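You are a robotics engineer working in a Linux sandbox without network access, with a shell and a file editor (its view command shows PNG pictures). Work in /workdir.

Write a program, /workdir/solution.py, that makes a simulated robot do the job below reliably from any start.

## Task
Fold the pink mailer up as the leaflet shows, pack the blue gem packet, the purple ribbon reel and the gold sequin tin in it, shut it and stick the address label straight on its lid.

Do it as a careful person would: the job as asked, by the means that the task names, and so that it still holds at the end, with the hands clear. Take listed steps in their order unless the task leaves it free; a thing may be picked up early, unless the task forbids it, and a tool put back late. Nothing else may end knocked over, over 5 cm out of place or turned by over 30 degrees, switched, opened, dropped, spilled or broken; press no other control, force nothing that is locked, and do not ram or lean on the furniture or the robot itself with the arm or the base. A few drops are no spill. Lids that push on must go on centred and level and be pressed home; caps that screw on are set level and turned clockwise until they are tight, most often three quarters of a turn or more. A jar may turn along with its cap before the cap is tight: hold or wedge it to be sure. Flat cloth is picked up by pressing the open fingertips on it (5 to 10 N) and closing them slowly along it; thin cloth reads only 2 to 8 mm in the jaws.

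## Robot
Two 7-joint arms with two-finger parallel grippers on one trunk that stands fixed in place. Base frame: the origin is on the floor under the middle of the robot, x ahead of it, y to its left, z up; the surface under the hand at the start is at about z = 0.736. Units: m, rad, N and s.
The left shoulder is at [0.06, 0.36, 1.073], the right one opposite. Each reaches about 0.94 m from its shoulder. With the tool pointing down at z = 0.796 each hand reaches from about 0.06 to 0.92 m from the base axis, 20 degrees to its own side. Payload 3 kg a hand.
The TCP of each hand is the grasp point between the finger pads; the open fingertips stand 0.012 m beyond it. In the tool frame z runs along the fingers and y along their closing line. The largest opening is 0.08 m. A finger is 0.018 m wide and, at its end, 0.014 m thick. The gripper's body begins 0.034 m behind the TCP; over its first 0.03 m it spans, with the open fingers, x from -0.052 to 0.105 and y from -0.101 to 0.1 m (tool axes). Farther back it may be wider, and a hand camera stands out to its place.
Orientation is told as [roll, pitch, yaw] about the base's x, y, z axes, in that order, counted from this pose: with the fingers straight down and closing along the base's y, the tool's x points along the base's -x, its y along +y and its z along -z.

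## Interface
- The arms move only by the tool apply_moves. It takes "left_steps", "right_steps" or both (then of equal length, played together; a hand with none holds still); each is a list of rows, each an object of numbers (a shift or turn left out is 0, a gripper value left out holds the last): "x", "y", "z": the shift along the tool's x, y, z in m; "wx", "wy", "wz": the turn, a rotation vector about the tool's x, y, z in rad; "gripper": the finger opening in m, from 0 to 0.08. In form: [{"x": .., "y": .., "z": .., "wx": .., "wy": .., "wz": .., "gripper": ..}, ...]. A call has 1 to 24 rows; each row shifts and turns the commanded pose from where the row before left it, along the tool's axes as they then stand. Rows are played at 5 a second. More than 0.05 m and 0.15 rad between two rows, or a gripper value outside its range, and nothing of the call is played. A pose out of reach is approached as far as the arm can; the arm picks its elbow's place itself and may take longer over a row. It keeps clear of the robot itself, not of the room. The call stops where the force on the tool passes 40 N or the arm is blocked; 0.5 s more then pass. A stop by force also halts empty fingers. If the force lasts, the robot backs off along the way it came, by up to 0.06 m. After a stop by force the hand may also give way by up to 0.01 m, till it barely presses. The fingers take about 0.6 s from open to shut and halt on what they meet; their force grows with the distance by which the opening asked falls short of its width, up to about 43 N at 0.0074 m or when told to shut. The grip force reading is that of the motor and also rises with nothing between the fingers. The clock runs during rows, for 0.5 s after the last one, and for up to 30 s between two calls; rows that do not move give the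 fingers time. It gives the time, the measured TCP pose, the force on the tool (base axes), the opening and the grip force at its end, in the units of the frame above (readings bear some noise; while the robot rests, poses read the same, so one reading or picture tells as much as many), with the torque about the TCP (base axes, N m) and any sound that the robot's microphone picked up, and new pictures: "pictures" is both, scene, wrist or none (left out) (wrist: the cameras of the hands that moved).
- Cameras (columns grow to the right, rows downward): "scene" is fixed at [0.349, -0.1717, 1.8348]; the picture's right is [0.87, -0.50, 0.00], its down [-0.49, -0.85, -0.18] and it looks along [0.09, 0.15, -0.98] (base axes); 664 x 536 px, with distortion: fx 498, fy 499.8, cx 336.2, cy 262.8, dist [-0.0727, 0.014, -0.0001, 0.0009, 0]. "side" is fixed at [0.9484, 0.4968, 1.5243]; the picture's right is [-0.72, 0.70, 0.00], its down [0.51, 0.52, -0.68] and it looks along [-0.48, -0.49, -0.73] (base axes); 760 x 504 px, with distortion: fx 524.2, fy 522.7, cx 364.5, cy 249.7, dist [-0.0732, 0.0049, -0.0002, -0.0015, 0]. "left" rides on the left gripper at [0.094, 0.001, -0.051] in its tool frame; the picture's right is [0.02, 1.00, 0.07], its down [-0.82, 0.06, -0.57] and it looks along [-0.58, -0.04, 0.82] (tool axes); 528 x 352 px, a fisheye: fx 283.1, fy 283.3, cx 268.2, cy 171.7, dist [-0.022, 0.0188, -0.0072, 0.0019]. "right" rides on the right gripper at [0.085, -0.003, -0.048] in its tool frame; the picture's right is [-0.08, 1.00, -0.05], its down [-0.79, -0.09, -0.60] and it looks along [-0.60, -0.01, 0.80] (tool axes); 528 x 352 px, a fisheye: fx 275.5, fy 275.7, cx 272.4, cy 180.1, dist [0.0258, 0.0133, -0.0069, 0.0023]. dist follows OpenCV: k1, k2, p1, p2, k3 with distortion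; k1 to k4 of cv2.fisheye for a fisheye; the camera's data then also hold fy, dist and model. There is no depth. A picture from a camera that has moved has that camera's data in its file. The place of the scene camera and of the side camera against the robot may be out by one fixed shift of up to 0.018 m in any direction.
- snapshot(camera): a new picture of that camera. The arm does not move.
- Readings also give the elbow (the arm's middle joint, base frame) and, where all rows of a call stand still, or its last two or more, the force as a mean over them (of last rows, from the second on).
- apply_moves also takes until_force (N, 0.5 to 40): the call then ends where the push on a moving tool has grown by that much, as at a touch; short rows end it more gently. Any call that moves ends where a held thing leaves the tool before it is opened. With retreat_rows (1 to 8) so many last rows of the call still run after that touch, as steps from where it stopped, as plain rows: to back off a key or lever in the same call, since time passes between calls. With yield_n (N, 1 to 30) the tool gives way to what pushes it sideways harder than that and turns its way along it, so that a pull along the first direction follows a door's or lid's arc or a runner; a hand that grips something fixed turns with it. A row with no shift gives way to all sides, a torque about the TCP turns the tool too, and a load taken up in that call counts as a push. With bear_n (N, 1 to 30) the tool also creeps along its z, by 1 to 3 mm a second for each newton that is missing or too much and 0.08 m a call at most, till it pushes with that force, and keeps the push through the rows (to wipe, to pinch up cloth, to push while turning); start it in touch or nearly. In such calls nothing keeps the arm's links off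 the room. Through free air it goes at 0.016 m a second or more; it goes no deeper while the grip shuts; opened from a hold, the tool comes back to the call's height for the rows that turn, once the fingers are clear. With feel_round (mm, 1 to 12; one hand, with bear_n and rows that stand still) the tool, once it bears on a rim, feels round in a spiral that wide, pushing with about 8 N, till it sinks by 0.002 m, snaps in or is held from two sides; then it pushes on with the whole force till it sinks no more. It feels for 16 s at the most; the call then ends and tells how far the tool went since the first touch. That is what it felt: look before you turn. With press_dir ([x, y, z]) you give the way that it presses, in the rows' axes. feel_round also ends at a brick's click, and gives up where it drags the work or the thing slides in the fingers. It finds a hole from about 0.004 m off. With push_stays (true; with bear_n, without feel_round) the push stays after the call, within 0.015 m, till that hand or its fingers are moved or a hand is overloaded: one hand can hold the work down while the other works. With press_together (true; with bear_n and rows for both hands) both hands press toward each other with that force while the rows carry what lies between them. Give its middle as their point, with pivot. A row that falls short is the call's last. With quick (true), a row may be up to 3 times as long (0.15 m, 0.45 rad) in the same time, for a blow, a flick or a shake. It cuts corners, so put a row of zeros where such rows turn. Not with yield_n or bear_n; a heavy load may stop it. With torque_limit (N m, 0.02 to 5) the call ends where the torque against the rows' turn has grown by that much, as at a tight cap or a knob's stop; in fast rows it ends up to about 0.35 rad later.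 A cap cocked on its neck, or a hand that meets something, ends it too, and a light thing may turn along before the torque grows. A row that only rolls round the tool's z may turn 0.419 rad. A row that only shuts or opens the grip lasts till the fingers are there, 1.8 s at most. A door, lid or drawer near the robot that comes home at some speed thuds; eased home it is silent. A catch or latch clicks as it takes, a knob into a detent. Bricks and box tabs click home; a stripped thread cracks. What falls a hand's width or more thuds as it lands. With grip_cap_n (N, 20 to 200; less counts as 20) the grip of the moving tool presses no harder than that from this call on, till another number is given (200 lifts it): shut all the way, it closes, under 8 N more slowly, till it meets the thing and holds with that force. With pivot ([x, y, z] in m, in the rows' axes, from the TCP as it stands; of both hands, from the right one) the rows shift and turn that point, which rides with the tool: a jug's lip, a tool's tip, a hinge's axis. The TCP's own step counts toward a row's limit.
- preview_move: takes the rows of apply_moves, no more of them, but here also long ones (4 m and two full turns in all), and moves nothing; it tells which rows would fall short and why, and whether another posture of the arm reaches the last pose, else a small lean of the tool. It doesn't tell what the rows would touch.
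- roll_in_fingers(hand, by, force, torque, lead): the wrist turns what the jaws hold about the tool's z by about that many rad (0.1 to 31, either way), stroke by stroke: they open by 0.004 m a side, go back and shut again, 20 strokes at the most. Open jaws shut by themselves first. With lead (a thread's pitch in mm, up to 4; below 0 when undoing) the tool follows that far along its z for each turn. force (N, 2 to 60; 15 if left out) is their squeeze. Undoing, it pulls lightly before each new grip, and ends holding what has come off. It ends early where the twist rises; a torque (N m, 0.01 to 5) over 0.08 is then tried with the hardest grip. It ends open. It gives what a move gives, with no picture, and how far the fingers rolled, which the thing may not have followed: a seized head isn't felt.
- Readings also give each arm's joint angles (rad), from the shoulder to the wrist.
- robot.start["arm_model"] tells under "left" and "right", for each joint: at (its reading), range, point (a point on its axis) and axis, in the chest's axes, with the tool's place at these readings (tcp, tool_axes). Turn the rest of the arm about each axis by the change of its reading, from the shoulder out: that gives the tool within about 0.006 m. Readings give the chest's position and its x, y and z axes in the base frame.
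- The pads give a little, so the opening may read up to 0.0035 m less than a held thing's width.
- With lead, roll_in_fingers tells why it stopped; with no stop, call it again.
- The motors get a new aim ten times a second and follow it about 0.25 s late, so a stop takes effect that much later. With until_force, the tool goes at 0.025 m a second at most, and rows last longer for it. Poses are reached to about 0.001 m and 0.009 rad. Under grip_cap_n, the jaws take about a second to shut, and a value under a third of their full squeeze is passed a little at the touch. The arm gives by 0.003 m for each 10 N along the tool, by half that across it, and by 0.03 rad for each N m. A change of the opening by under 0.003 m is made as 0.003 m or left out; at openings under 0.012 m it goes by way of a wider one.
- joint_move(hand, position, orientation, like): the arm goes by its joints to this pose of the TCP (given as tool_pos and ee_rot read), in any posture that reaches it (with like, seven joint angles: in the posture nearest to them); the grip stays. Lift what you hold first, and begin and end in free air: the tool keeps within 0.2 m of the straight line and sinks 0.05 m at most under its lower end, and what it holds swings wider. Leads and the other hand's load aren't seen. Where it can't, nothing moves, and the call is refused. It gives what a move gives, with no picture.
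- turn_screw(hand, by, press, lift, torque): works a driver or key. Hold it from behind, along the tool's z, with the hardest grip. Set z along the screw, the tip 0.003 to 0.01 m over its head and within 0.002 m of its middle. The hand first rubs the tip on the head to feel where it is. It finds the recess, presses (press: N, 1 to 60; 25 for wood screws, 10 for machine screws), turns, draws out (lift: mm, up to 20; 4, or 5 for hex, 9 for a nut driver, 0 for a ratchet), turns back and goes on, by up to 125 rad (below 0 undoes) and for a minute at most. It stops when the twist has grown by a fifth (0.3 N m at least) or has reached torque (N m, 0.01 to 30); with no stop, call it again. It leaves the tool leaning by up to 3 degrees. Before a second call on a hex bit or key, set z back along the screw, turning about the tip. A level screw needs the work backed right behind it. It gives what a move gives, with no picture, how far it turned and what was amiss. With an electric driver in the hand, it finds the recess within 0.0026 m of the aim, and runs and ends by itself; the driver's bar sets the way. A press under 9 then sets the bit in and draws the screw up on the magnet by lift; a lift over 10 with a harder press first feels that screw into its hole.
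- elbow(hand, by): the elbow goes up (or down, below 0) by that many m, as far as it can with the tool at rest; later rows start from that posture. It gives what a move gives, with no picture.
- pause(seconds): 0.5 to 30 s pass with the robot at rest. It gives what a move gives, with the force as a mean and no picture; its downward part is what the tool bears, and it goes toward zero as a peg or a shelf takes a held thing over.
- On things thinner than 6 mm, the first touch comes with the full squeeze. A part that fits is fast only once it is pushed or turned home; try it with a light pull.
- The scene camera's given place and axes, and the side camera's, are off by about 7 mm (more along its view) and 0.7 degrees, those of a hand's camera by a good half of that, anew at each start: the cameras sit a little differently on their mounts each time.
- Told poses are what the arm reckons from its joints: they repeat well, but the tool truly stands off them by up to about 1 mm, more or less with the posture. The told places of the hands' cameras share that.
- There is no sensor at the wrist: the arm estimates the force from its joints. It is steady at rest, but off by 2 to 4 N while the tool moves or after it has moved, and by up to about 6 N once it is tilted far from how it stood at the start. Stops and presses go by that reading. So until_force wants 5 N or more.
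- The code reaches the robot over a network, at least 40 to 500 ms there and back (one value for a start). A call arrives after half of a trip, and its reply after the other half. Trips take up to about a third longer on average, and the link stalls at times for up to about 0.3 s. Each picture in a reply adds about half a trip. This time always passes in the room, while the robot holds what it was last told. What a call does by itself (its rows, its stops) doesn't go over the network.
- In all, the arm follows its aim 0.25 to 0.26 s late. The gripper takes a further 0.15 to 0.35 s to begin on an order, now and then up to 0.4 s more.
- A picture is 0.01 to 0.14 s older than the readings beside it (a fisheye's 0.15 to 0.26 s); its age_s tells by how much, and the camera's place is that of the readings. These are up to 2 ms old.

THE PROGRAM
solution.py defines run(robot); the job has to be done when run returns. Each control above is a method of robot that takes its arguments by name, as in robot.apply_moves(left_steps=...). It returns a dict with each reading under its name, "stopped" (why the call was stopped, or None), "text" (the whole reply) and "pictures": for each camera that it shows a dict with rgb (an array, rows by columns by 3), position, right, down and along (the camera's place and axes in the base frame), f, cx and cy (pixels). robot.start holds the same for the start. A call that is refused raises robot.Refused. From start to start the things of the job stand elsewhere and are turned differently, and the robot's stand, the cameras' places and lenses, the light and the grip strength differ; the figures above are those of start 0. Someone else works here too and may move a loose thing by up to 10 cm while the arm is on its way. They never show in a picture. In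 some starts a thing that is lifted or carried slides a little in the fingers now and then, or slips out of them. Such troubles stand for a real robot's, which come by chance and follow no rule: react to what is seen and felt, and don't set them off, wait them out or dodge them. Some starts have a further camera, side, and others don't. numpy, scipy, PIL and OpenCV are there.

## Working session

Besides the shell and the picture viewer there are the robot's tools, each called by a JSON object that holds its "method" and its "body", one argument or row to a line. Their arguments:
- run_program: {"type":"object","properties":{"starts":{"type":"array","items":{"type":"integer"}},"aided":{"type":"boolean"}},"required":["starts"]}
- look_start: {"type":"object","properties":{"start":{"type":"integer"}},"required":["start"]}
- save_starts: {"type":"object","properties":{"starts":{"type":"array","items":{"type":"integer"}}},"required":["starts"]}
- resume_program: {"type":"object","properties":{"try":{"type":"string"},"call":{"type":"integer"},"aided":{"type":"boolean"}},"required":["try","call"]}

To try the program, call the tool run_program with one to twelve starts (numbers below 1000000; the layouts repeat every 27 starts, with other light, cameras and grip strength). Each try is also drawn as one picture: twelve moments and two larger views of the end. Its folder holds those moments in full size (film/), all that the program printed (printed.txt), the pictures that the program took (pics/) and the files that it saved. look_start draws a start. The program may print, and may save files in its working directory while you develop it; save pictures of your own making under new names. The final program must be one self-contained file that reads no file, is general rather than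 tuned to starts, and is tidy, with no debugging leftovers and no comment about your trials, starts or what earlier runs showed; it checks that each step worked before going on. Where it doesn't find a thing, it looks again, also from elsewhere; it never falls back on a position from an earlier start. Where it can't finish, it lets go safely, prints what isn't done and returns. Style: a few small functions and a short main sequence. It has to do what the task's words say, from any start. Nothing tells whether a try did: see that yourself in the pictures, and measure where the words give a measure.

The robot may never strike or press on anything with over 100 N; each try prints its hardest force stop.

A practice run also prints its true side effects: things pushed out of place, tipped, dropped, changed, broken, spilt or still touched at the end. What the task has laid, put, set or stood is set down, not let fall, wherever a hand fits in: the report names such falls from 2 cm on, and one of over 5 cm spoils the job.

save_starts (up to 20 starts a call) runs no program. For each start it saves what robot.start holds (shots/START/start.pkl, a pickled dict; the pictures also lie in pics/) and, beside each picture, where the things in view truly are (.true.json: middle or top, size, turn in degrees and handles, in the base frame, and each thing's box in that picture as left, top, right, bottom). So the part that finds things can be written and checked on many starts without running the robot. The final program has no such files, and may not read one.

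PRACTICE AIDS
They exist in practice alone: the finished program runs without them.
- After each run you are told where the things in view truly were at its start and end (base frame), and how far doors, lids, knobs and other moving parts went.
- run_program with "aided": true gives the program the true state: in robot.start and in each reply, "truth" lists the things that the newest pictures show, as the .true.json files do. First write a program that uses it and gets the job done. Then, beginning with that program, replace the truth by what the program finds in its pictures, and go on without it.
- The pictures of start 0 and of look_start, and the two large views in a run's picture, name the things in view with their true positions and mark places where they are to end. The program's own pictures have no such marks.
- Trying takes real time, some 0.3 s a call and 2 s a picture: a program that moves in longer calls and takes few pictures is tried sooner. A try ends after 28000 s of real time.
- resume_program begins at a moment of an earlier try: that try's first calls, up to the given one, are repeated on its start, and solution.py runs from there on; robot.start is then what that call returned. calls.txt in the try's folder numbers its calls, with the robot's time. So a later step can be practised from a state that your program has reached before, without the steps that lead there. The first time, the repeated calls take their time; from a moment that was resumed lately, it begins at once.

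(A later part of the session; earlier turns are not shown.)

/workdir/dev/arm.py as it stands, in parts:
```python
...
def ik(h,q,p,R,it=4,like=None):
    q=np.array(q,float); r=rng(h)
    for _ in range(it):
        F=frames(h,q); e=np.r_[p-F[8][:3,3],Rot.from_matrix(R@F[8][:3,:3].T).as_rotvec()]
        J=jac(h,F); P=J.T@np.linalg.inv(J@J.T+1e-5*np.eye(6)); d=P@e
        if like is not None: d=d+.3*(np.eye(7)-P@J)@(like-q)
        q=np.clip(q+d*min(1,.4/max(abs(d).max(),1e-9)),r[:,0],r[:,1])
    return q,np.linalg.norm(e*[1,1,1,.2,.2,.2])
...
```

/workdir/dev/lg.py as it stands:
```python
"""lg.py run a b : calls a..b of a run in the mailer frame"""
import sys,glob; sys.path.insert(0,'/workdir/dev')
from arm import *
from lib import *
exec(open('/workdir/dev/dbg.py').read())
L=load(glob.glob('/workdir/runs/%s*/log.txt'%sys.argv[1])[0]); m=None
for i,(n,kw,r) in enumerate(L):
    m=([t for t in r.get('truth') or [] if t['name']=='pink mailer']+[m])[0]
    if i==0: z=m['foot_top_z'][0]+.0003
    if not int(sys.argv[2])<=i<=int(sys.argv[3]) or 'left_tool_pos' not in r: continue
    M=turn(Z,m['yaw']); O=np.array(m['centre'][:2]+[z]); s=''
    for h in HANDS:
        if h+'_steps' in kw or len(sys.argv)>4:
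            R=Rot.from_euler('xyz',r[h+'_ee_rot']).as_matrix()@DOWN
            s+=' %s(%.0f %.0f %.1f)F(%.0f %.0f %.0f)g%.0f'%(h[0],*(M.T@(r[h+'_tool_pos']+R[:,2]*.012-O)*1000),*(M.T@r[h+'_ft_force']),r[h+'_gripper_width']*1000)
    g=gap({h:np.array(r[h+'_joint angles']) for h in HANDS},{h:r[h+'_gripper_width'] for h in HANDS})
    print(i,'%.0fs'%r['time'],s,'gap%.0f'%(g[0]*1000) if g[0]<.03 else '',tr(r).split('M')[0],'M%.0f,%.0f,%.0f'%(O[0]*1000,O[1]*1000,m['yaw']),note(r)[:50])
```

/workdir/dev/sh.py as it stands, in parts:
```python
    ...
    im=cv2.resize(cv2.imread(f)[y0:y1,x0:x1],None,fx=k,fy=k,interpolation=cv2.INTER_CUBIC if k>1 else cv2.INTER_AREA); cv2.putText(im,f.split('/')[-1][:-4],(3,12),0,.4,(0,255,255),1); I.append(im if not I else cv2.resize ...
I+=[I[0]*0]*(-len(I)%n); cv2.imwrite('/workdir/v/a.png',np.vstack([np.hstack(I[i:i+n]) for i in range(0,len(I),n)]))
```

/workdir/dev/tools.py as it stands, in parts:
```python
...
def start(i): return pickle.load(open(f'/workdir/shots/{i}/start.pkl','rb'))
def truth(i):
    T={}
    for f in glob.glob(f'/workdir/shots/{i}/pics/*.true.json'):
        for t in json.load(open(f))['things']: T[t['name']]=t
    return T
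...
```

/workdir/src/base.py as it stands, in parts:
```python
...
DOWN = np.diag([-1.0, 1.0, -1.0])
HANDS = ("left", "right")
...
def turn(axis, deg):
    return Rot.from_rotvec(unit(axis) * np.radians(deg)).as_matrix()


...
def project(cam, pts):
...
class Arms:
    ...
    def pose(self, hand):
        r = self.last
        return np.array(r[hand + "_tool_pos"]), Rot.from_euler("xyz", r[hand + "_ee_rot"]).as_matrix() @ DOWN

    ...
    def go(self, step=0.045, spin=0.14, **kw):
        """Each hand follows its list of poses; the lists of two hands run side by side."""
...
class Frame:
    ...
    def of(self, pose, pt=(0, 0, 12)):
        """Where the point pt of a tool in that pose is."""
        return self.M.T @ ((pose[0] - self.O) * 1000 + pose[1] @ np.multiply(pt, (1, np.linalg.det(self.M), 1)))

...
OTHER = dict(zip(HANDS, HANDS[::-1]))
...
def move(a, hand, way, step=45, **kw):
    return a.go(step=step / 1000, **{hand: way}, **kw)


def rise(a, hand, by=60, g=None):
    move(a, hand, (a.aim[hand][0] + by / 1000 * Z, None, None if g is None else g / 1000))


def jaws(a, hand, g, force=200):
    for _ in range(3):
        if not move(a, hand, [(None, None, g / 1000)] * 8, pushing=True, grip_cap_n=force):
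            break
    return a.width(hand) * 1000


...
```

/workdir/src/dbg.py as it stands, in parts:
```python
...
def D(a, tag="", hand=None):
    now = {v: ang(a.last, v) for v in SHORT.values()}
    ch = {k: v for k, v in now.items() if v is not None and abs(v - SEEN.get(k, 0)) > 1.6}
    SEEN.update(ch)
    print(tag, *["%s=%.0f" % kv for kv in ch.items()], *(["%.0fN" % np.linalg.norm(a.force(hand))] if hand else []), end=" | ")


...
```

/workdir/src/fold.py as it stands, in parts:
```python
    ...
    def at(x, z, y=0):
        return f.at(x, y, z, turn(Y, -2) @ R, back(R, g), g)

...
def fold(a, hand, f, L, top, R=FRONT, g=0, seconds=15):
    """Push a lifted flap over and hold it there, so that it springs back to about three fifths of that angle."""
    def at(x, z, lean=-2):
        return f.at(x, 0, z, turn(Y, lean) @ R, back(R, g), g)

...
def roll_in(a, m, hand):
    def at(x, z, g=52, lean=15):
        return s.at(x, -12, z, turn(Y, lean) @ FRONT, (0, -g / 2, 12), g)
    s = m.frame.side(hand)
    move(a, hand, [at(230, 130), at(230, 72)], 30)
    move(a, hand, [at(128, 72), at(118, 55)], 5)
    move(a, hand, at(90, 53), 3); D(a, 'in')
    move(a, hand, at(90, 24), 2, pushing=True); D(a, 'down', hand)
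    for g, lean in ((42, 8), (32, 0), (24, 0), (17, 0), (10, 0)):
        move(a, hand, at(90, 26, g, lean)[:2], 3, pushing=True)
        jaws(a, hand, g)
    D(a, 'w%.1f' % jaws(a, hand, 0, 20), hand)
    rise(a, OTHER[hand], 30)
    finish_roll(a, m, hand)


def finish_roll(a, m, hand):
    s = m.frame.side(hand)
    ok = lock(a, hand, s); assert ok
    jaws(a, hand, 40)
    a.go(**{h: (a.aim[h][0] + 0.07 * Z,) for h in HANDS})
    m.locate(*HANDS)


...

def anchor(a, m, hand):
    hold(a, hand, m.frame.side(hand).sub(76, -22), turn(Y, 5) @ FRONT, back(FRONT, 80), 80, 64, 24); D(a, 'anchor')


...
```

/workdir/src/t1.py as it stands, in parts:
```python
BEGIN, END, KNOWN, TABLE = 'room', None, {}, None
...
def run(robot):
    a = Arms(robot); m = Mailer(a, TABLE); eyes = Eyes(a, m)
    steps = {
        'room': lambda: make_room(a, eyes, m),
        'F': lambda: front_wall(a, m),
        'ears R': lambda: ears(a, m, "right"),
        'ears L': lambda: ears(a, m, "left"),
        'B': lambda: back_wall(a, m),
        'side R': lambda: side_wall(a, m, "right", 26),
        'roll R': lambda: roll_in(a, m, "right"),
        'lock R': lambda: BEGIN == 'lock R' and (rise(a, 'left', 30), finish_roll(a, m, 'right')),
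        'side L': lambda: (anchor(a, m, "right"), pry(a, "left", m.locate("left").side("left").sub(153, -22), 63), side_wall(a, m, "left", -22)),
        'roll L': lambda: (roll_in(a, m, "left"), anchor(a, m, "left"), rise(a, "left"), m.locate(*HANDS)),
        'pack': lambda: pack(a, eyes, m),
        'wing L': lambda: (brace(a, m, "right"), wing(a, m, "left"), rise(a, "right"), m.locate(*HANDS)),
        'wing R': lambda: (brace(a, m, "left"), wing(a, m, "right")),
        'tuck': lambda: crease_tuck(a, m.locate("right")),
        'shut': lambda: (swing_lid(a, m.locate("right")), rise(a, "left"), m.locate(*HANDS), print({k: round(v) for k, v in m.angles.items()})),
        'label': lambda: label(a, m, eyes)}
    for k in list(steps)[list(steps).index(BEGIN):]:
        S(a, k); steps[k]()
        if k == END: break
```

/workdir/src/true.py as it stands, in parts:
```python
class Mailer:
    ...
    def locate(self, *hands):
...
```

```bash
cd /workdir && python dev/lg.py 071 2 20 | cut -c1-170 | sed 's/lfe=[0-9]* //; s/gap[0-9]* //;s/[lr][fb]e=[0-9]* //g'; python dev/lg.py 071 75 80 | cut -c1-170 | sed 's/lfe=[0-9]* //; s/gap[0-9]* //;s/[lr][fb]e=[0-9]* //g'; python - <<'EOF'
import json,glob
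L=[json.loads(l) for l in open(glob.glob('/workdir/runs/071*/log.txt')[0])]
print(L[-1][2]['text'][:600])
EOF
```

```text
2 660s  l(-128 20 59.3)F(-1 1 -0)g80 Lo=1 Ro=90 Rt=59 Ri=121  M561,65,-93 
3 662s  r(86 -14 25.9)F(4 -3 14)g9 Lo=1 Ro=90 Rt=60 Ri=120  M561,66,-93 
4 665s  r(86 -14 25.9)F(4 -3 15)g9 Lo=1 Ro=90 Rt=60 Ri=120  M561,66,-93 
5 668s  r(85 -13 22.0)F(5 -6 23)g9 Ro=90 Rt=61 Ri=119  M562,66,-93 
6 670s  r(84 -13 19.5)F(4 -7 26)g12 Ro=90 Rt=64 Ri=112  M562,66,-93 
7 673s  r(85 -13 19.5)F(4 -4 26)g11 Ro=90 Rt=65 Ri=112  M562,67,-93 
8 675s  r(86 -13 19.3)F(1 1 9)g10 Ro=90 Rt=65 Ri=114  M562,67,-93 
9 678s  r(86 -13 19.4)F(-0 0 8)g9 Ro=90 Rt=64 Ri=116  M562,67,-93 
10 681s  r(86 -13 19.4)F(1 -3 16)g9 Ro=90 Rt=64 Ri=116  M562,67,-93 
11 683s  r(85 -13 19.4)F(4 -5 26)g9 Ro=90 Rt=64 Ri=116  M562,67,-93 
12 686s  r(84 -13 18.9)F(2 -3 25)g12 Ro=90 Rt=70 Ri=107  M562,67,-93 
13 688s  r(84 -13 18.9)F(3 -6 27)g12 Ro=90 Rt=70 Ri=107  M562,67,-93 
14 690s  r(85 -14 18.8)F(-1 2 8)g12 Ro=90 Rt=69 Ri=108  M562,67,-93 
15 693s  r(86 -14 18.9)F(0 0 10)g9 Ro=90 Rt=69 Ri=111  M562,67,-93 
16 696s  r(86 -14 18.9)F(2 -1 15)g9 Ro=90 Rt=69 Ri=111  M562,67,-93 
17 698s  r(85 -13 18.9)F(4 -5 26)g9 Ro=90 Rt=69 Ri=111  M562,67,-93 
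18 701s  r(84 -13 17.9)F(3 -5 27)g12 Ro=90 Rt=78 Ri=101  M562,67,-93 
19 704s  r(84 -13 17.3)F(0 -4 25)g12 Ro=90 Rt=85 Ri=95  M562,67,-93 heard: click
20 708s  r(84 -13 17.2)F(-1 -1 3)g40 Ro=90 Rt=86 Ri=94  M563,68,-93 
75 862s  l(-86 -11 24.7)F(0 -0 1)g9 Lo=90 Lt=58 Li=121 Ro=90 Rt=88 Ri=92  M566,70,-92 
76 863s  r(131 -25 74.3)F(0 -2 -1)g80 Lo=90 Lt=59 Li=121 Ro=90 Rt=88 Ri=91  M566,71,-93 
77 866s  l(-86 -12 24.3)F(-2 -6 13)g9 Lo=90 Lt=59 Li=120 Ro=90 Rt=88 Ri=91  M566,70,-93 
78 868s  l(-86 -12 24.3)F(-3 -6 15)g9 Lo=90 Lt=60 Li=120 Ro=90 Rt=88 Ri=91  M566,70,-93 
79 871s  l(-86 -12 23.6)F(-4 -10 25)g9 Lo=90 Lt=61 Li=119 Ro=90 Rt=88 Ri=91  M566,70,-93 
80 873s  l(-84 -12 21.0)F(-0 -0 2)g18 Lo=90 Lt=57 Li=114 Ro=90 Rt=88 Ri=91  M566,71,-93 stopped in row 5 (left hand): the force on the t
time: 872.9
left_tool_pos: [0.5588, 0.1556, 0.7683]
left_ee_rot: [0.003, 0.0, -0.054]
left_ft_force: [0.0, 0.3, 2.0]
left_mean force: [-7.93, 4.34, 24.79]
left_wrist_torque: [-0.16, 0.05, 0.06]
left_gripper_width: 0.0178
left_gripper_force: 4.2
left_joint angles: [0.581, 0.548, -0.166, 2.22, 0.22, 0.389, 0.182]
left_elbow: [0.263, 0.243, 1.3]
right_tool_pos: [0.5343, -0.0593, 0.8217]
right_ee_rot: [0.087, -0.002, -0.053]
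right_ft_force: [-1.4, 0.1, 0.5]
right_mean force: [-1.85, 0.09, -0.13]
right_wrist_torque: [-0.02, 0.04, 0.08]
right_gripper_width: 0.08
right_gripper_force: 0.1
right_joint 
```

```bash
cd /workdir && python - <<'EOF'
s=open('src/fold.py').read()
a=s.index("    for g, lean in ((42, 8)"); b=s.index('def anchor(')
s=s[:a]+'''    for g, lean in ((42, 8), (32, 0), (24, 0), (17, 0), (11, 0)):
        move(a, hand, at(90, 26, g, lean)[:2], 3, pushing=True)
        jaws(a, hand, g, 20)
    move(a, hand, at(90, 18, 11, 0), 1, pushing=True)
    ok = lock(a, hand, s); assert ok
    jaws(a, hand, 40)
    a.go(**{h: (a.aim[h][0] + 0.07 * Z,) for h in HANDS})
    m.locate(*HANDS)


def lock(a, hand, s):
    """Press the squeezed wall down with the palm and ease the jaws, until its tab drops into the slot."""
    def bear(*stages):
        for force, g in stages:
            move(a, hand, [(None,)] * 2 + [(None, None, g)] * 5, bear_n=force)
            sounds.append(a.last.get("heard"))
    sounds = []
    bear((15, None), (25, None))
    for attempt in range(6):
        bear((9, None))
        jaws(a, hand, 0, 20)
        sounds.append(a.last.get("heard"))
        if not attempt:
            rise(a, OTHER[hand], 30)
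        bear((25, None), (25, 0.013), (25, 0.013)); D(a, 'z%.1f' % s.of(a.pose(hand))[2])
        if any(sounds) or s.of(a.pose(hand))[2] < 17.5 or type(a.robot).__name__ == 'Mock':
            return True


'''+s[b:]
open('src/fold.py','w').write(s)
s=open('src/t1.py').read()
s=s.replace('''        'lock R': lambda: BEGIN == 'lock R' and (rise(a, 'left', 30), finish_roll(a, m, 'right')),
''','')
open('src/t1.py','w').write(s)
EOF
dev/res 10 'roll L'; ./mk base fold things true dbg t1 r
```

```text
(no output)
```

{"method": "resume_program", "body": {
  "try": "071_start10",
  "call": 58,
  "aided": true
}}

```text
start 10: the program crashed; ended at 292 s after 70 calls; force stops 0; side effects: kit sequins is still touched; picture: runs/072_start10/film.png
truly, at the start (base frame, m): pink mailer middle [0.619, -0.013, 0.736], turned 63.0 degrees; blue gem packet middle [0.46, 0.301, 0.742], turned 180.0 degrees; pink mailer inside top [0.616, -0.011, 0.738], turned 63.0 degrees; purple ribbon reel middle [0.699, 0.274, 0.742], turned -104.0 degrees; gold sequin tin middle [0.539, -0.262, 0.742], turned -31.0 degrees; address label middle [0.578, -0.371, 0.81], turned -83.0 degrees; label feeder middle [0.626, -0.365, 0.772], turned -83.0 degrees; pink mailer left front ear middle [0.643, -0.145, 0.736], turned to -0.0 degrees (shut 90.0, open 0.0); pink mailer left inner wall middle [0.536, -0.179, 0.736], turned to -0.0 degrees (shut 90.0, open 0.0); pink mailer left wall top middle [0.551, -0.15, 0.736], turned to -0.0 degrees (shut 90.0, open 0.0); pink mailer left outer wall middle [0.566, -0.12, 0.736], turned to -0.0 degrees (shut 90.0, open 0.0); pink mailer right lid wing middle [0.519, 0.149, 0.736], turned to 0.0 degrees (shut 90.0, open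 0.0); pink mailer front wall middle [0.692, -0.05, 0.736], turned to 0.0 degrees (shut 90.0, open 0.0); pink mailer right back ear middle [0.596, 0.119, 0.736], turned to 0.0 degrees (shut 90.0, open 0.0); pink mailer tuck flap middle [0.406, 0.094, 0.736], turned to -0.0 degrees (shut 90.0, open 0.0); pink mailer left back ear middle [0.499, -0.073, 0.736], turned to 0.0 degrees (shut 90.0, open 0.0)
truly, at the end (base frame, m): pink mailer middle [0.615, 0.004, 0.736], turned -1.0 degrees; blue gem packet middle [0.643, -0.001, 0.745], turned -91.0 degrees; pink mailer inside top [0.615, 0.008, 0.738], turned -1.0 degrees; purple ribbon reel middle [0.737, 0.32, 0.742], turned -104.0 degrees; gold sequin tin middle [0.811, -0.065, 0.833], turned 62.0 degrees; address label middle [0.578, -0.371, 0.81], turned -83.0 degrees; pink mailer right inner wall middle [0.801, 0.0, 0.736], turned to -0.0 degrees (shut 90.0, open 0.0); pink mailer right wall top middle [0.768, 0.001, 0.736], turned to 0.1 degrees (shut 90.0, open 0.0); pink mailer right front ear middle [0.721, -0.079, 0.736], turned to 0.0 degrees (shut 90.0, open 0.0); pink mailer right outer wall middle [0.734, 0.002, 0.736], turned to 0.0 degrees (shut 90.0, open 0.0); pink mailer right back ear middle [0.725, 0.082, 0.736], turned to 0.0 degrees (shut 90.0, open 0.0); pink mailer front wall middle [0.613, -0.077, 0.736], turned to 0.0 degrees (shut 90.0, open 0.0); pink mailer back wall middle [0.617, 0.086, 0.736], turned to -0.0 degrees (shut 90.0, open 0.0); pink mailer right lid wing middle [0.718, 0.165, 0.736], turned to 0.0 degrees (shut 90.0, open 0.0); mailer leaflet middle [1.049, 0.117, 0.867], turned -94.0 degrees; pink mailer lid middle [0.619, 0.167, 0.736], turned to 0.0 degrees (shut 90.0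, open 0.0)
truly, parts that move: pink mailer left front ear turns from 90 (shut) to 0 (open) degrees: -0 at the start, -0 to -0 on the way, 0 at the end; pink mailer left inner wall turns from 90 (shut) to 0 (open) degrees: -0 at the start, -0 to -0 on the way, 0 at the end; pink mailer left wall top turns from 90 (shut) to 0 (open) degrees: -0 at the start, -0 to 0.2 on the way, 0.2 at the end; pink mailer left outer wall turns from 90 (shut) to 0 (open) degrees: -0 at the start, -0 to -0 on the way, 0 at the end; pink mailer right lid wing turns from 90 (shut) to 0 (open) degrees: 0 at the start, 0 to 0 on the way, 0 at the end; pink mailer front wall turns from 90 (shut) to 0 (open) degrees: 0 at the start, 0 to 0 on the way, 0 at the end; pink mailer right back ear turns from 90 (shut) to 0 (open) degrees: 0 at the start, 0 to 0.1 on the way, 0 at the end; pink mailer tuck flap turns from 90 (shut) to 0 (open) degrees: -0 at the start, -0 to -0 on the way, 0 at the end

# roll L @1 [0.614, 0.005] -1.0: in | down 2N | z2.9 | anchor | 
# pack @40 [0.615, 0.004] -1.0: gem packet w45.2/47.0 17N | down0.0 | [28. -5. 10.] t0 | sequin tin w46.0/48.0 19N | [! right hand out of reach, approached as far as the arm can: row 23 (row 23: the arm is stretched; short by 0.01] Traceback (most recent call last):
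  File "<frozen runpy>", line 203, in _run_module_as_main
  File "<frozen runpy>", line 88, in _run_code
  File "solution.py", line 802, in run
    S(a, k); steps[k]()
             ~~~~~~~~^^
  File "solution.py", line 795, in <lambda>
    'pack': lambda: pack(a, eyes, m),
                    ~~~~^^^^^^^^^^^^
  File "solution.py", line 619, in pack
    move(a, hand, [(a.aim[hand][0] + 0.09 * Z,), f.side(hand).at(270, -10, 95, FRONT), f.at(x, -4, 90, FRONT)], 20)
    ~~~~^^^^^^^^^^^^^^^^^^^^^^^^^^^^^^^^^^^^^^^^^^^^^^^^^^^^^^^^^^^^^^^^^^^^^^^^^^^^^^^^^^^^^^^^^^^^^^^^^^^^^^^^^^^
  File "solution.py", line 189, in move
    return a.go(step=step / 1000, **{hand: way}, **kw)
           ~~~~^^^^^^^^^^^^^^^^^^^^^^^^^^^^^^^^^^^^^^^
  File "solution.py", line 109, in go
    if self.play({h: t[i:i + 24] for h, t in track.items()}, **kw):
       ~~~~~~~~~^^^^^^^^^^^^^^^^^^^^^^^^^^^^^^^^^^^^^^^^^^^^^^^^^^
  File "solution.py", line 714, in _logged
    s = _play(self, tracks, **kw)
  File "solution.py", line 124, in play
    self.last = self.robot.apply_moves(**steps, **kw)
                ~~~~~~~~~~~~~~~~~~~~~~^^^^^^^^^^^^^^^
  File "solution.py", line 744, in call
    r = getattr(self._r, name)(**kw)
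           ~~~~~~~~~~~~^^
Refused: row 1 steps farther than a row can; nothing moved
```

{"method": "resume_program", "body": {
  "try": "071_start10",
  "call": 287,
  "aided": true
}}

```text
start 10: the program ran to its end; ended at 1310 s after 186 calls; force stops 0; side effects: none; picture: runs/073_start10/film.png
truly, at the start (base frame, m): pink mailer middle [0.619, -0.013, 0.736], turned 63.0 degrees; blue gem packet middle [0.46, 0.301, 0.742], turned 180.0 degrees; pink mailer inside top [0.616, -0.011, 0.738], turned 63.0 degrees; purple ribbon reel middle [0.699, 0.274, 0.742], turned -104.0 degrees; gold sequin tin middle [0.539, -0.262, 0.742], turned -31.0 degrees; address label middle [0.578, -0.371, 0.81], turned -83.0 degrees; label feeder middle [0.626, -0.365, 0.772], turned -83.0 degrees; pink mailer left front ear middle [0.643, -0.145, 0.736], turned to -0.0 degrees (shut 90.0, open 0.0); pink mailer left inner wall middle [0.536, -0.179, 0.736], turned to -0.0 degrees (shut 90.0, open 0.0); pink mailer left wall top middle [0.551, -0.15, 0.736], turned to -0.0 degrees (shut 90.0, open 0.0); pink mailer left outer wall middle [0.566, -0.12, 0.736], turned to -0.0 degrees (shut 90.0, open 0.0); pink mailer right lid wing middle [0.519, 0.149, 0.736], turned to 0.0 degrees (shut 90.0, open 0.0); pink mailer front wall middle [0.692, -0.05, 0.736], turned to 0.0 degrees (shut 90.0, open 0.0); pink mailer right back ear middle [0.596, 0.119, 0.736], turned to 0.0 degrees (shut 90.0, open 0.0); pink mailer tuck flap middle [0.406, 0.094, 0.736], turned to -0.0 degrees (shut 90.0, open 0.0); pink mailer left back ear middle [0.499, -0.073, 0.736], turned to 0.0 degrees (shut 90.0, open 0.0)
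truly, at the end (base frame, m): pink mailer middle [0.574, 0.065, 0.736], turned -91.0 degrees; blue gem packet middle [0.569, 0.035, 0.745], turned 178.0 degrees; purple ribbon reel middle [0.569, 0.049, 0.76], turned -106.0 degrees; gold sequin tin middle [0.571, 0.099, 0.745], turned -7.0 degrees; address label middle [0.577, 0.04, 0.797], turned -94.0 degrees; label feeder middle [0.626, -0.365, 0.772], turned -83.0 degrees; pink mailer left wall top middle [0.576, 0.15, 0.797], turned to 89.5 degrees (shut 90.0, open 0.0); pink mailer left front ear middle [0.547, 0.151, 0.766], turned to 89.4 degrees (shut 90.0, open 0.0); pink mailer left outer wall middle [0.576, 0.154, 0.767], turned to 89.5 degrees (shut 90.0, open 0.0); pink mailer left lid wing middle [0.577, 0.14, 0.773], turned to 94.3 degrees (shut 90.0, open 0.0); pink mailer left inner wall middle [0.576, 0.146, 0.768], turned to 89.8 degrees (shut 90.0, open 0.0); pink mailer left back ear middle [0.604, 0.15, 0.765], turned to 89.5 degrees (shut 90.0, open 0.0); pink mailer lid middle [0.575, 0.065, 0.795], turned to 91.5 degrees (shut 90.0, open 0.0); pink mailer front wall middle [0.522, 0.066, 0.766], turned to 89.3 degrees (shut 90.0, open 0.0); pink mailer tuck flap middle [0.525, 0.066, 0.766], turned to 88.1 degrees (shut 90.0, open 0.0); pink mailer back wall middle [0.625, 0.064, 0.767], turned to 91.1 degrees (shut 90.0, open 0.0)
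truly, parts that move: pink mailer left front ear turns from 90 (shut) to 0 (open) degrees: -0 at the start, -0 to 91.4 on the way, 89.4 at the end; pink mailer left inner wall turns from 90 (shut) to 0 (open) degrees: -0 at the start, -0 to 141.5 on the way, 89.8 at the end; pink mailer left wall top turns from 90 (shut) to 0 (open) degrees: -0 at the start, -2.3 to 90.8 on the way, 89.5 at the end; pink mailer left outer wall turns from 90 (shut) to 0 (open) degrees: -0 at the start, -0.2 to 90.5 on the way, 89.5 at the end; pink mailer right lid wing turns from 90 (shut) to 0 (open) degrees: 0 at the start, -1.4 to 155.1 on the way, 92.3 at the end; pink mailer front wall turns from 90 (shut) to 0 (open) degrees: 0 at the start, 0 to 90 on the way, 89.3 at the end; pink mailer right back ear turns from 90 (shut) to 0 (open) degrees: 0 at the start, 0 to 90 on the way, 89.4 at the end; pink mailer tuck flap turns from 90 (shut) to 0 (open) degrees: -0 at the start, -0 to 115.6 on the way, 88.1 at the end

# roll L @1 [0.565, 0.069] -93.0: in lfe=91 rfe=90 lbe=90 rbe=90 Lo=90 Lt=5 Li=90 Ro=90 Rt=88 Ri=93 | down Lt=8 Li=117 4N | [! left tool] [! left tool] z19.5 Lt=70 Li=107 | [! heard: click] z17.3 lfe=89 Lt=91 Li=89 | anchor F=89 B=89 | 
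# pack @42 [0.567, 0.067] -93.0: gem packet w45.2/47.0 18N | down1.6 | [28. -5. 10.] t0 | sequin tin w46.0/48.0 17N | down1.4 | [-29.  -4.  10.] t0 | ribbon reel w49.6/51.0 19N | down6.4 | [19. -4. 25.] t0 | 
# wing L @102 [0.568, 0.066] -92.0: wing lid=-6 lw=159 | > lw=94 | 
# wing R @117 [0.569, 0.068] -92.0: wing rw=155 | > rw=92 | 
# tuck @128 [0.57, 0.068] -92.0: w2.8 lid=0 | bent lid=-15 tuck=80 | > lid=-4 tuck=47 | 
# shut @137 [0.572, 0.067] -92.0: over tuck=85 |  lid=19 tuck=112 |  lid=29 tuck=116 7N |  lid=59 tuck=112 6N |  lid=81 tuck=97 10N | press lid=92 tuck=88 | press | {'B': 87, 'F': 89, 'rfe': 90, 'rbe': 90, 'Ro': 90, 'Rt': 87, 'Ri': 93, 'lid': -1, 'lw': 94, 'rw': 92, 'Lo': 90, 'Lt': 90, 'Li': 90, 'tuck': 0, 'lfe': 89, 'lbe': 89}

# label @154 [0.571, 0.067] -91.0: w0.4 | [25.  3. 62.] -3.0
```

View /workdir/runs/073_start10/film.png

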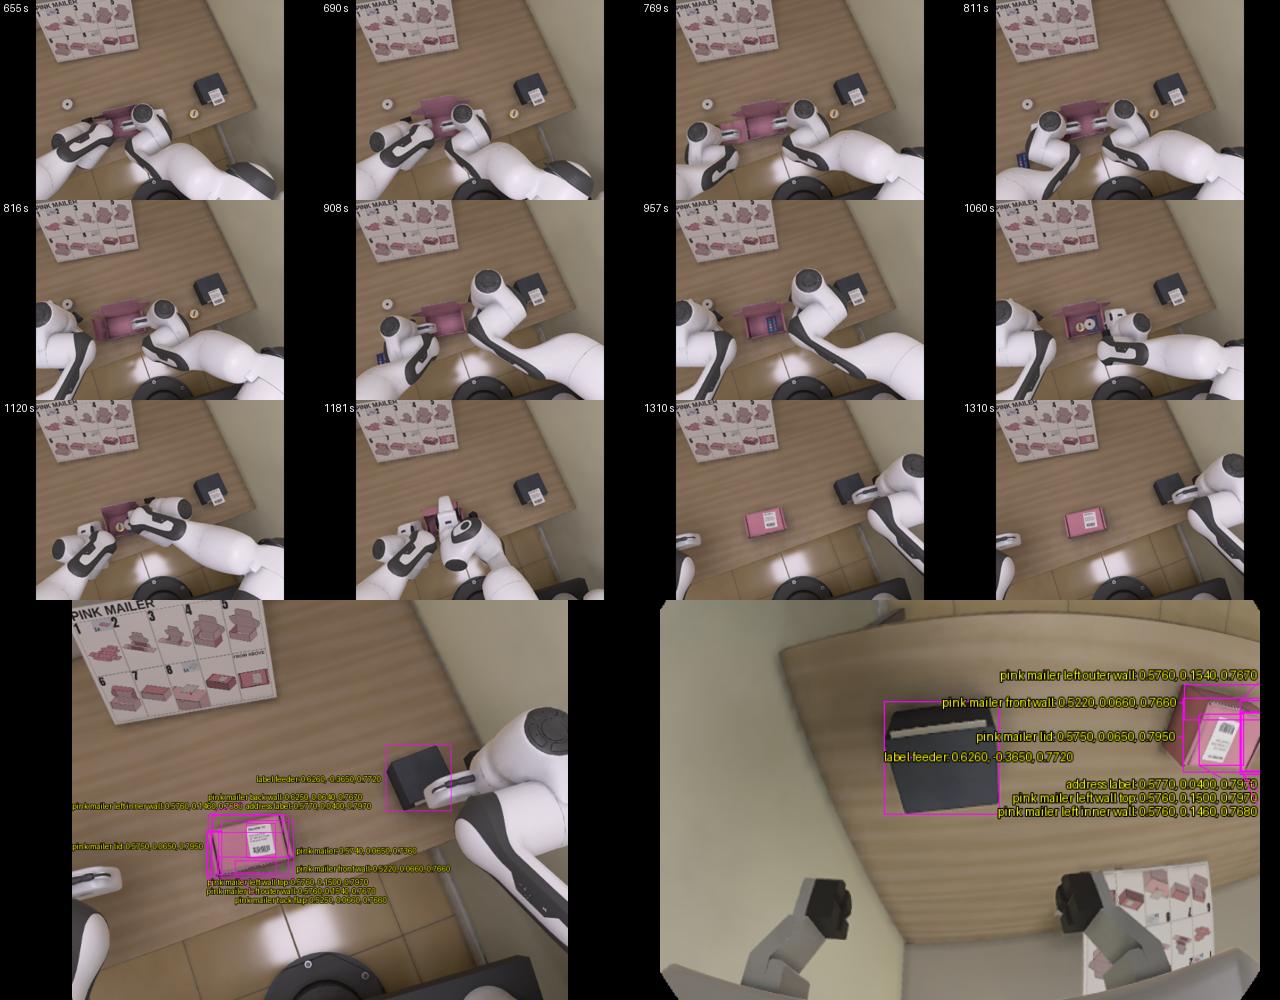

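```bash
cd /workdir
ls runs/073_start10/pics | grep png | tr '\n' ' '; ls runs/068_start10/pics | grep png | tr '\n' ' '
```

```text
340_left.png 341_scene.png 375_left.png 376_right.png 383_left.png 384_right.png 387_left.png 389_left.png 395_left.png 404_left.png 405_right.png 409_right.png 411_right.png 416_right.png 423_left.png 424_right.png 428_left.png 430_left.png 432_left.png 438_left.png 445_left.png 446_right.png 451_left.png 461_left.png 462_right.png 467_right.png 476_right.png 487_right.png 500_left.png 501_right.png 504_right.png 506_right.png 514_right.png 531_left.png 533_right.png 000_left.png 000_right.png 000_scene.png 000_side.png 002_left.png 003_right.png 006_left.png 007_right.png 009_left.png 010_right.png 013_scene.png 015_left.png 017_left.png 032_left.png 035_left.png 072_left.png 075_right.png 095_left.png 096_right.png 127_left.png 128_right.png 163_left.png 164_right.png 197_left.png 198_right.png 225_left.png 232_right.png 235_right.png 238_right.png 256_right.png 
```

```bash
cd /workdir && cat > dev/mont.py <<'EOF'
"""mont.py cols scale files... -> v/a.png"""
import sys,cv2,numpy as np
c=int(sys.argv[1]); s=float(sys.argv[2]); I=[]
for f in sys.argv[3:]:
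    im=cv2.resize(cv2.imread(f),(int(528*s),int(352*s)),interpolation=cv2.INTER_AREA); cv2.putText(im,f.split('/')[-1][:5],(2,12),0,.45,(0,255,255),1); I.append(im)
I+=[I[0]*0]*(-len(I)%c)
cv2.imwrite('/workdir/v/a.png',np.vstack([np.hstack(I[i:i+c]) for i in range(0,len(I),c)]))
EOF
cd runs/068_start10/pics && python ../../../dev/mont.py 4 0.7 002_left.png 003_right.png 006_left.png 007_right.png 009_left.png 010_right.png 015_left.png 017_left.png 072_left.png 075_right.png 163_left.png 164_right.png 225_left.png 232_right.png 256_right.png ../../073_start10/pics/{340_left,383_left,384_right,445_left,446_right,500_left,504_right,506_right,514_right}.png
```

```text
(no output)
```

View /workdir/v/a.png

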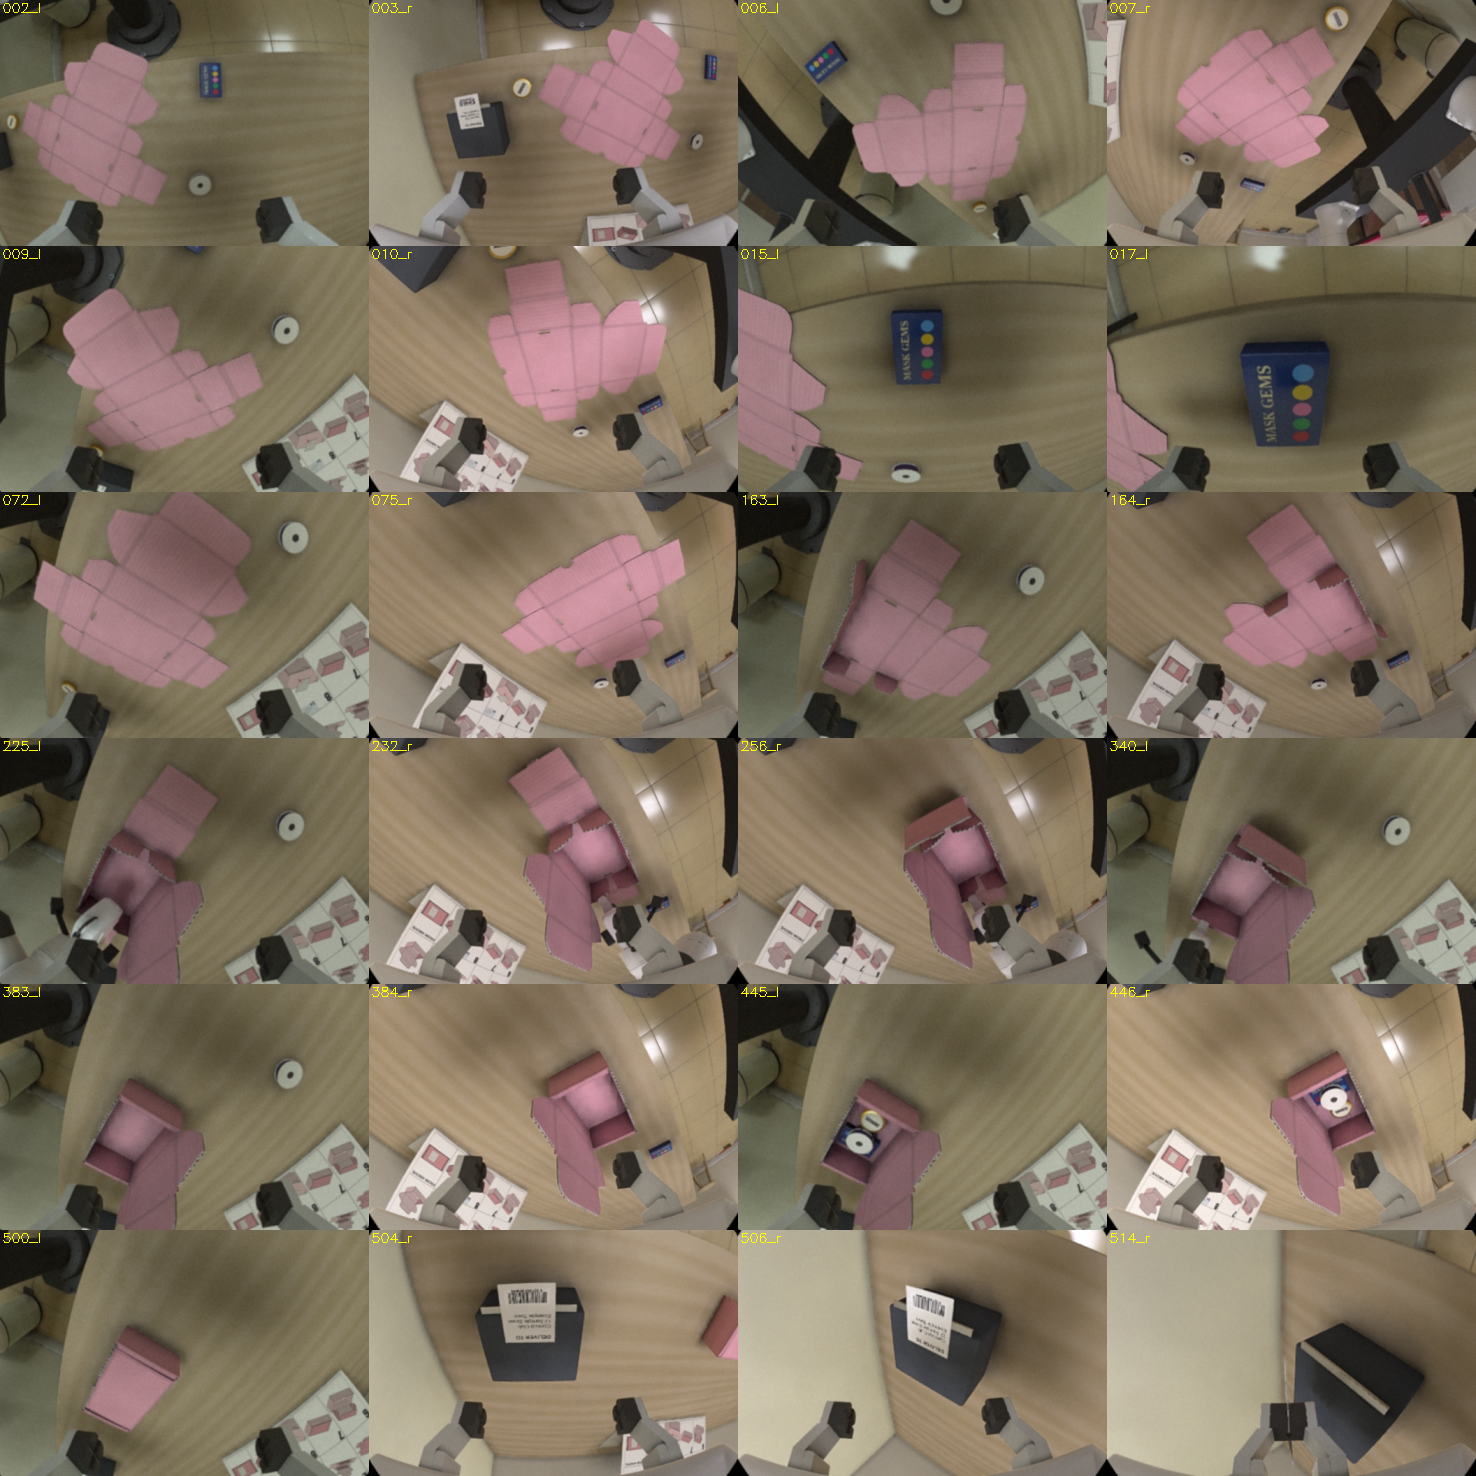

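```bash
cd /workdir && python - <<'EOF'
import sys; sys.path.insert(0,'dev')
from tools import *
from arm import *
for i in range(27):
    T=truth(i); s=''
    for n in ("blue gem packet","gold sequin tin","purple ribbon reel"):
        if n in T:
            c=T[n]['centre']; r=np.hypot(c[0]-.06,abs(c[1])-.36)
            if r<.37: s+=' %s(%.2f,%.2f) r%.2f'%(n.split()[-1],c[0],c[1],r)
    l=T.get('address label'); print(i,s,'| L',l and (l['centre'][:2],int(l['yaw']),round(l['centre'][2]-T['pink mailer']['centre'][2],3),l['size'][:2]))
for z in (.016,.06,.14,.2):
    print(z,[(r,round(float(ik('right',[0,.3,0,2.6,0,.3,0],np.array([.06+r,-.36,.74+z]),DOWN,it=60)[0][3]),2)) for r in (.24,.26,.28,.3,.32,.34)])
EOF
```

```text
0  packet(0.40,0.31) r0.34 tin(0.43,-0.31) r0.37 | L ([0.43, -0.425], -87, 0.074, [0.056, 0.07])
1  | L ([0.573, -0.403], -93, 0.074, [0.056, 0.07])
2  | L ([0.528, -0.514], -91, 0.073, [0.056, 0.07])
3  packet(0.39,0.31) r0.33 tin(0.40,-0.36) r0.34 | L ([0.513, -0.322], -109, 0.074, [0.056, 0.07])
4  tin(0.34,-0.35) r0.28 | L ([0.581, -0.362], -58, 0.074, [0.056, 0.07])
5  | L ([0.558, -0.419], -54, 0.074, [0.056, 0.07])
6  | L ([0.543, -0.385], -99, 0.074, [0.056, 0.07])
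7  | L ([0.62, -0.349], -124, 0.074, [0.056, 0.07])
8  | L ([0.516, -0.506], -68, 0.074, [0.056, 0.07])
9  | L ([0.614, -0.337], -84, 0.074, [0.056, 0.07])
10  | L ([0.578, -0.371], -83, 0.074, [0.056, 0.07])
11  reel(0.36,-0.33) r0.31 | L ([0.5, -0.435], -95, 0.074, [0.056, 0.07])
12  | L ([0.676, -0.336], -96, 0.074, [0.056, 0.07])
13  | L ([0.628, -0.412], -116, 0.074, [0.056, 0.07])
14  | L ([0.645, -0.508], -74, 0.074, [0.056, 0.07])
15  reel(0.32,0.20) r0.31 | L ([0.654, -0.375], -94, 0.074, [0.056, 0.07])
16  reel(0.34,-0.38) r0.28 | L ([0.474, -0.476], -104, 0.074, [0.056, 0.07])
17  packet(0.39,0.33) r0.33 | L ([0.612, -0.407], -60, 0.074, [0.056, 0.07])
18  | L ([0.634, -0.308], -69, 0.074, [0.056, 0.07])
19  packet(0.39,-0.30) r0.33 reel(0.38,0.31) r0.32 | L ([0.497, -0.369], -126, 0.074, [0.056, 0.07])
20  reel(0.40,0.26) r0.35 | L ([0.584, -0.308], -120, 0.073, [0.056, 0.07])
21  | L ([0.686, -0.238], -74, 0.074, [0.056, 0.07])
22  packet(0.39,-0.32) r0.33 | L ([0.59, -0.413], -70, 0.074, [0.056, 0.07])
23  | L ([0.724, -0.194], -112, 0.074, [0.056, 0.07])
24  tin(0.39,-0.38) r0.33 | L ([0.518, -0.456], -111, 0.073, [0.056, 0.07])
25  | L ([0.631, -0.501], -116, 0.073, [0.056, 0.07])
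26  tin(0.32,-0.47) r0.29 | L ([0.577, -0.4], -112, 0.074, [0.056, 0.07])
0.016 [(0.24, 3.04), (0.26, 3.04), (0.28, 3.01), (0.3, 2.96), (0.32, 2.9), (0.34, 2.84)]
0.06 [(0.24, 3.04), (0.26, 3.04), (0.28, 3.04), (0.3, 3.01), (0.32, 2.95), (0.34, 2.89)]
0.14 [(0.24, 3.04), (0.26, 3.04), (0.28, 3.04), (0.3, 3.04), (0.32, 2.98), (0.34, 2.91)]
0.2 [(0.24, 3.04), (0.26, 3.04), (0.28, 3.04), (0.3, 3.0), (0.32, 2.94), (0.34, 2.88)]
```

```bash
cd /workdir && python - <<'EOF'
import sys; sys.path.insert(0,'dev')
from tools import *
I=[]
for i in range(27):
    s=start(i)
    for c in ('left','right'):
        im=cv2.resize(s['pictures'][c]['rgb'][:,:,::-1],(165,110),interpolation=cv2.INTER_AREA); cv2.putText(im,str(i),(2,12),0,.45,(0,255,255),1); I.append(im)
I+=[I[0]*0]*(-len(I)%8)
cv2.imwrite('v/a.png',np.vstack([np.hstack(I[i:i+8]) for i in range(0,len(I),8)]))
print({k:(v if k!='rgb' else v.shape) for k,v in s['pictures']['left'].items()})
EOF
cat runs/068_start10/pics/225_left.json | head -c 700; ls runs/068_start10/pics | grep 225
```

```text
{'position': array([0.5024, 0.1112, 1.1002]), 'right': array([ 0.0847,  0.9964, -0.0048]), 'down': array([ 0.8324, -0.0681,  0.55  ]), 'along': array([ 0.5477, -0.0505, -0.8352]), 'f': 254.2, 'cx': 264.9, 'cy': 176.4, 'fy': 254.4, 'dist': array([-0.0184,  0.0215, -0.0071,  0.0014]), 'model': 'fisheye', 'age_s': 0.186, 'rgb': (352, 528, 3)}
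{"position": [0.5223, 0.3009, 1.0363], "right": [0.8304, 0.557, 0.0127], "down": [0.4784, -0.7246, 0.4959], "along": [0.2854, -0.4058, -0.8683], "f": 278.3, "cx": 261.9, "cy": 170.3, "fy": 278.5, "dist": [0.0037, 0.0186, -0.0102, 0.0015], "model": "fisheye", "age_s": 0.22}225_left.json
225_left.png
```

View /workdir/v/a.png

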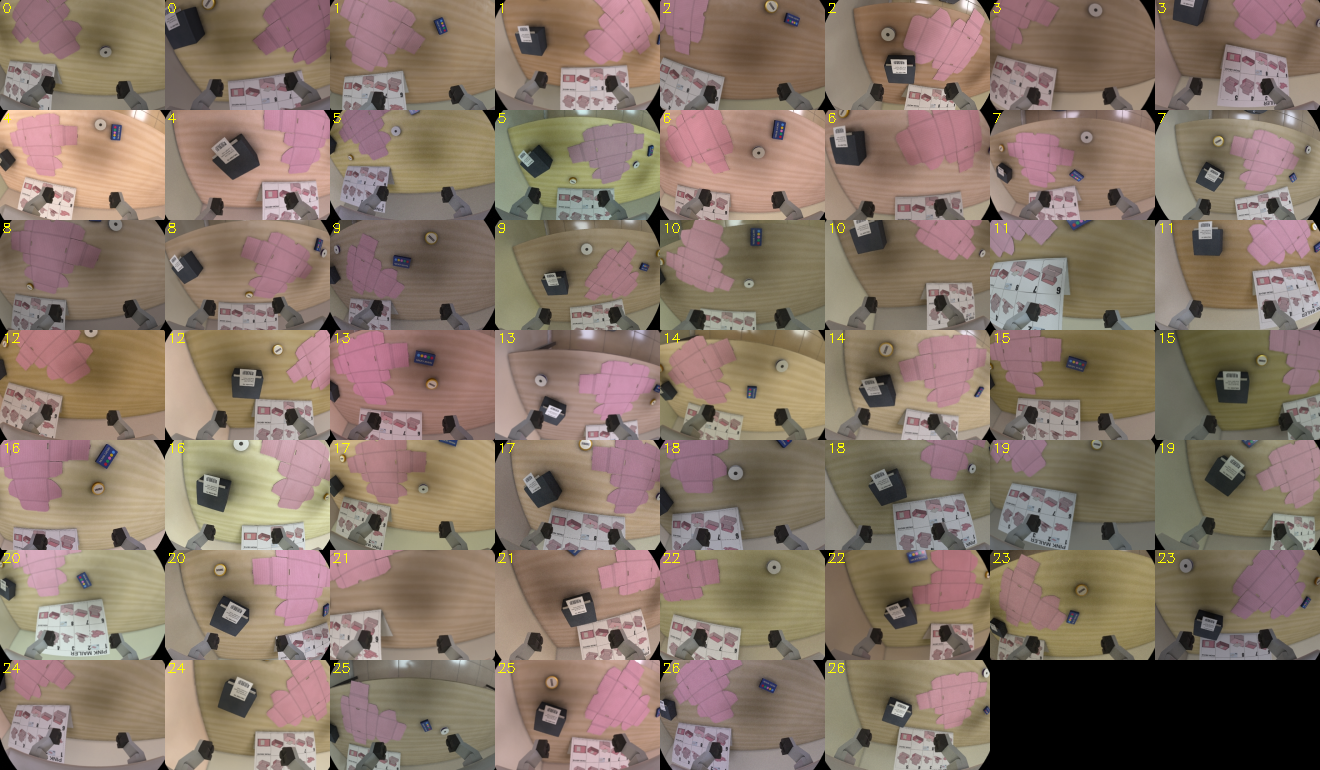

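```bash
cd /workdir && python - <<'EOF'
import sys; sys.path.insert(0,'dev')
from tools import *
im=np.full((500,1000,3),255,np.uint8)
def lc(c): c=np.asarray(c,float)+1; return np.log(c[...,[0,2]]/c[...,1:2])
def samp(cam,P):
    uv=project(cam,P).round().astype(int); ok=(uv>=0).all(1)&(uv[:,0]<528)&(uv[:,1]<250); return cam['rgb'][uv[ok,1],uv[ok,0]]
def dot(p,col,o): cv2.circle(im,(int(o+p[0]*450),int(150-p[1]*350)),2,col,-1)
R=[]
for i in range(27):
    s=start(i); T=truth(i); m=T['pink mailer']; rng=np.random.default_rng(0)
    for c in ('left','right'):
        cam=s['pictures'][c]
        pk=samp(cam,m['centre']+np.c_[rng.uniform(-.07,.07,500),rng.uniform(-.1,.25,500),np.zeros(500)]@turn(Z,m['yaw']).T)
        tb=samp(cam,np.c_[rng.uniform(.45,.72,2000),rng.uniform(-.45,.6,2000),np.full(2000,m['centre'][2])])
        if len(pk)<20: continue
        p=np.median(lc(pk),0); t=lc(tb); t=np.median(t[np.linalg.norm(t-p,axis=1)>.1],0)
        l=T.get('mailer leaflet'); w=None
        if l:
            uv=project(cam,l['centre']+np.c_[np.zeros(500),rng.uniform(-.18,.18,500),rng.uniform(-.1,0,500)]).round().astype(int); ok=(uv>=0).all(1)&(uv[:,0]<528)&(uv[:,1]<352); q=cam['rgb'][uv[ok,1],uv[ok,0]]
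            if len(q)>100: w=np.median(lc(q[q[:,1]>=np.percentile(q[:,1],75)]),0); dot(w,(0,0,0),150); dot(w-p,(0,0,0),800); R.append(np.r_[p-w,t-w])
        dot(p,(255,0,255),150); dot(t,(0,140,200),150); dot(t-p,(0,140,200),800)
for o in (150,800): cv2.line(im,(o,0),(o,500),(200,200,200)); cv2.line(im,(o+45,145),(o+45,155),(0,0,0)); cv2.line(im,(o-5,185),(o+5,185),(0,0,0))
cv2.line(im,(0,150),(1000,150),(200,200,200)); cv2.imwrite('v/a.png',im); R=np.array(R); print(np.percentile(R,[0,10,50,90,100],axis=0).round(2))
EOF
```

```text
[[ 0.25  0.09  0.13 -0.29]
 [ 0.25  0.09  0.14 -0.29]
 [ 0.26  0.1   0.15 -0.29]
 [ 0.27  0.11  0.15 -0.28]
 [ 0.27  0.11  0.16 -0.28]]
```

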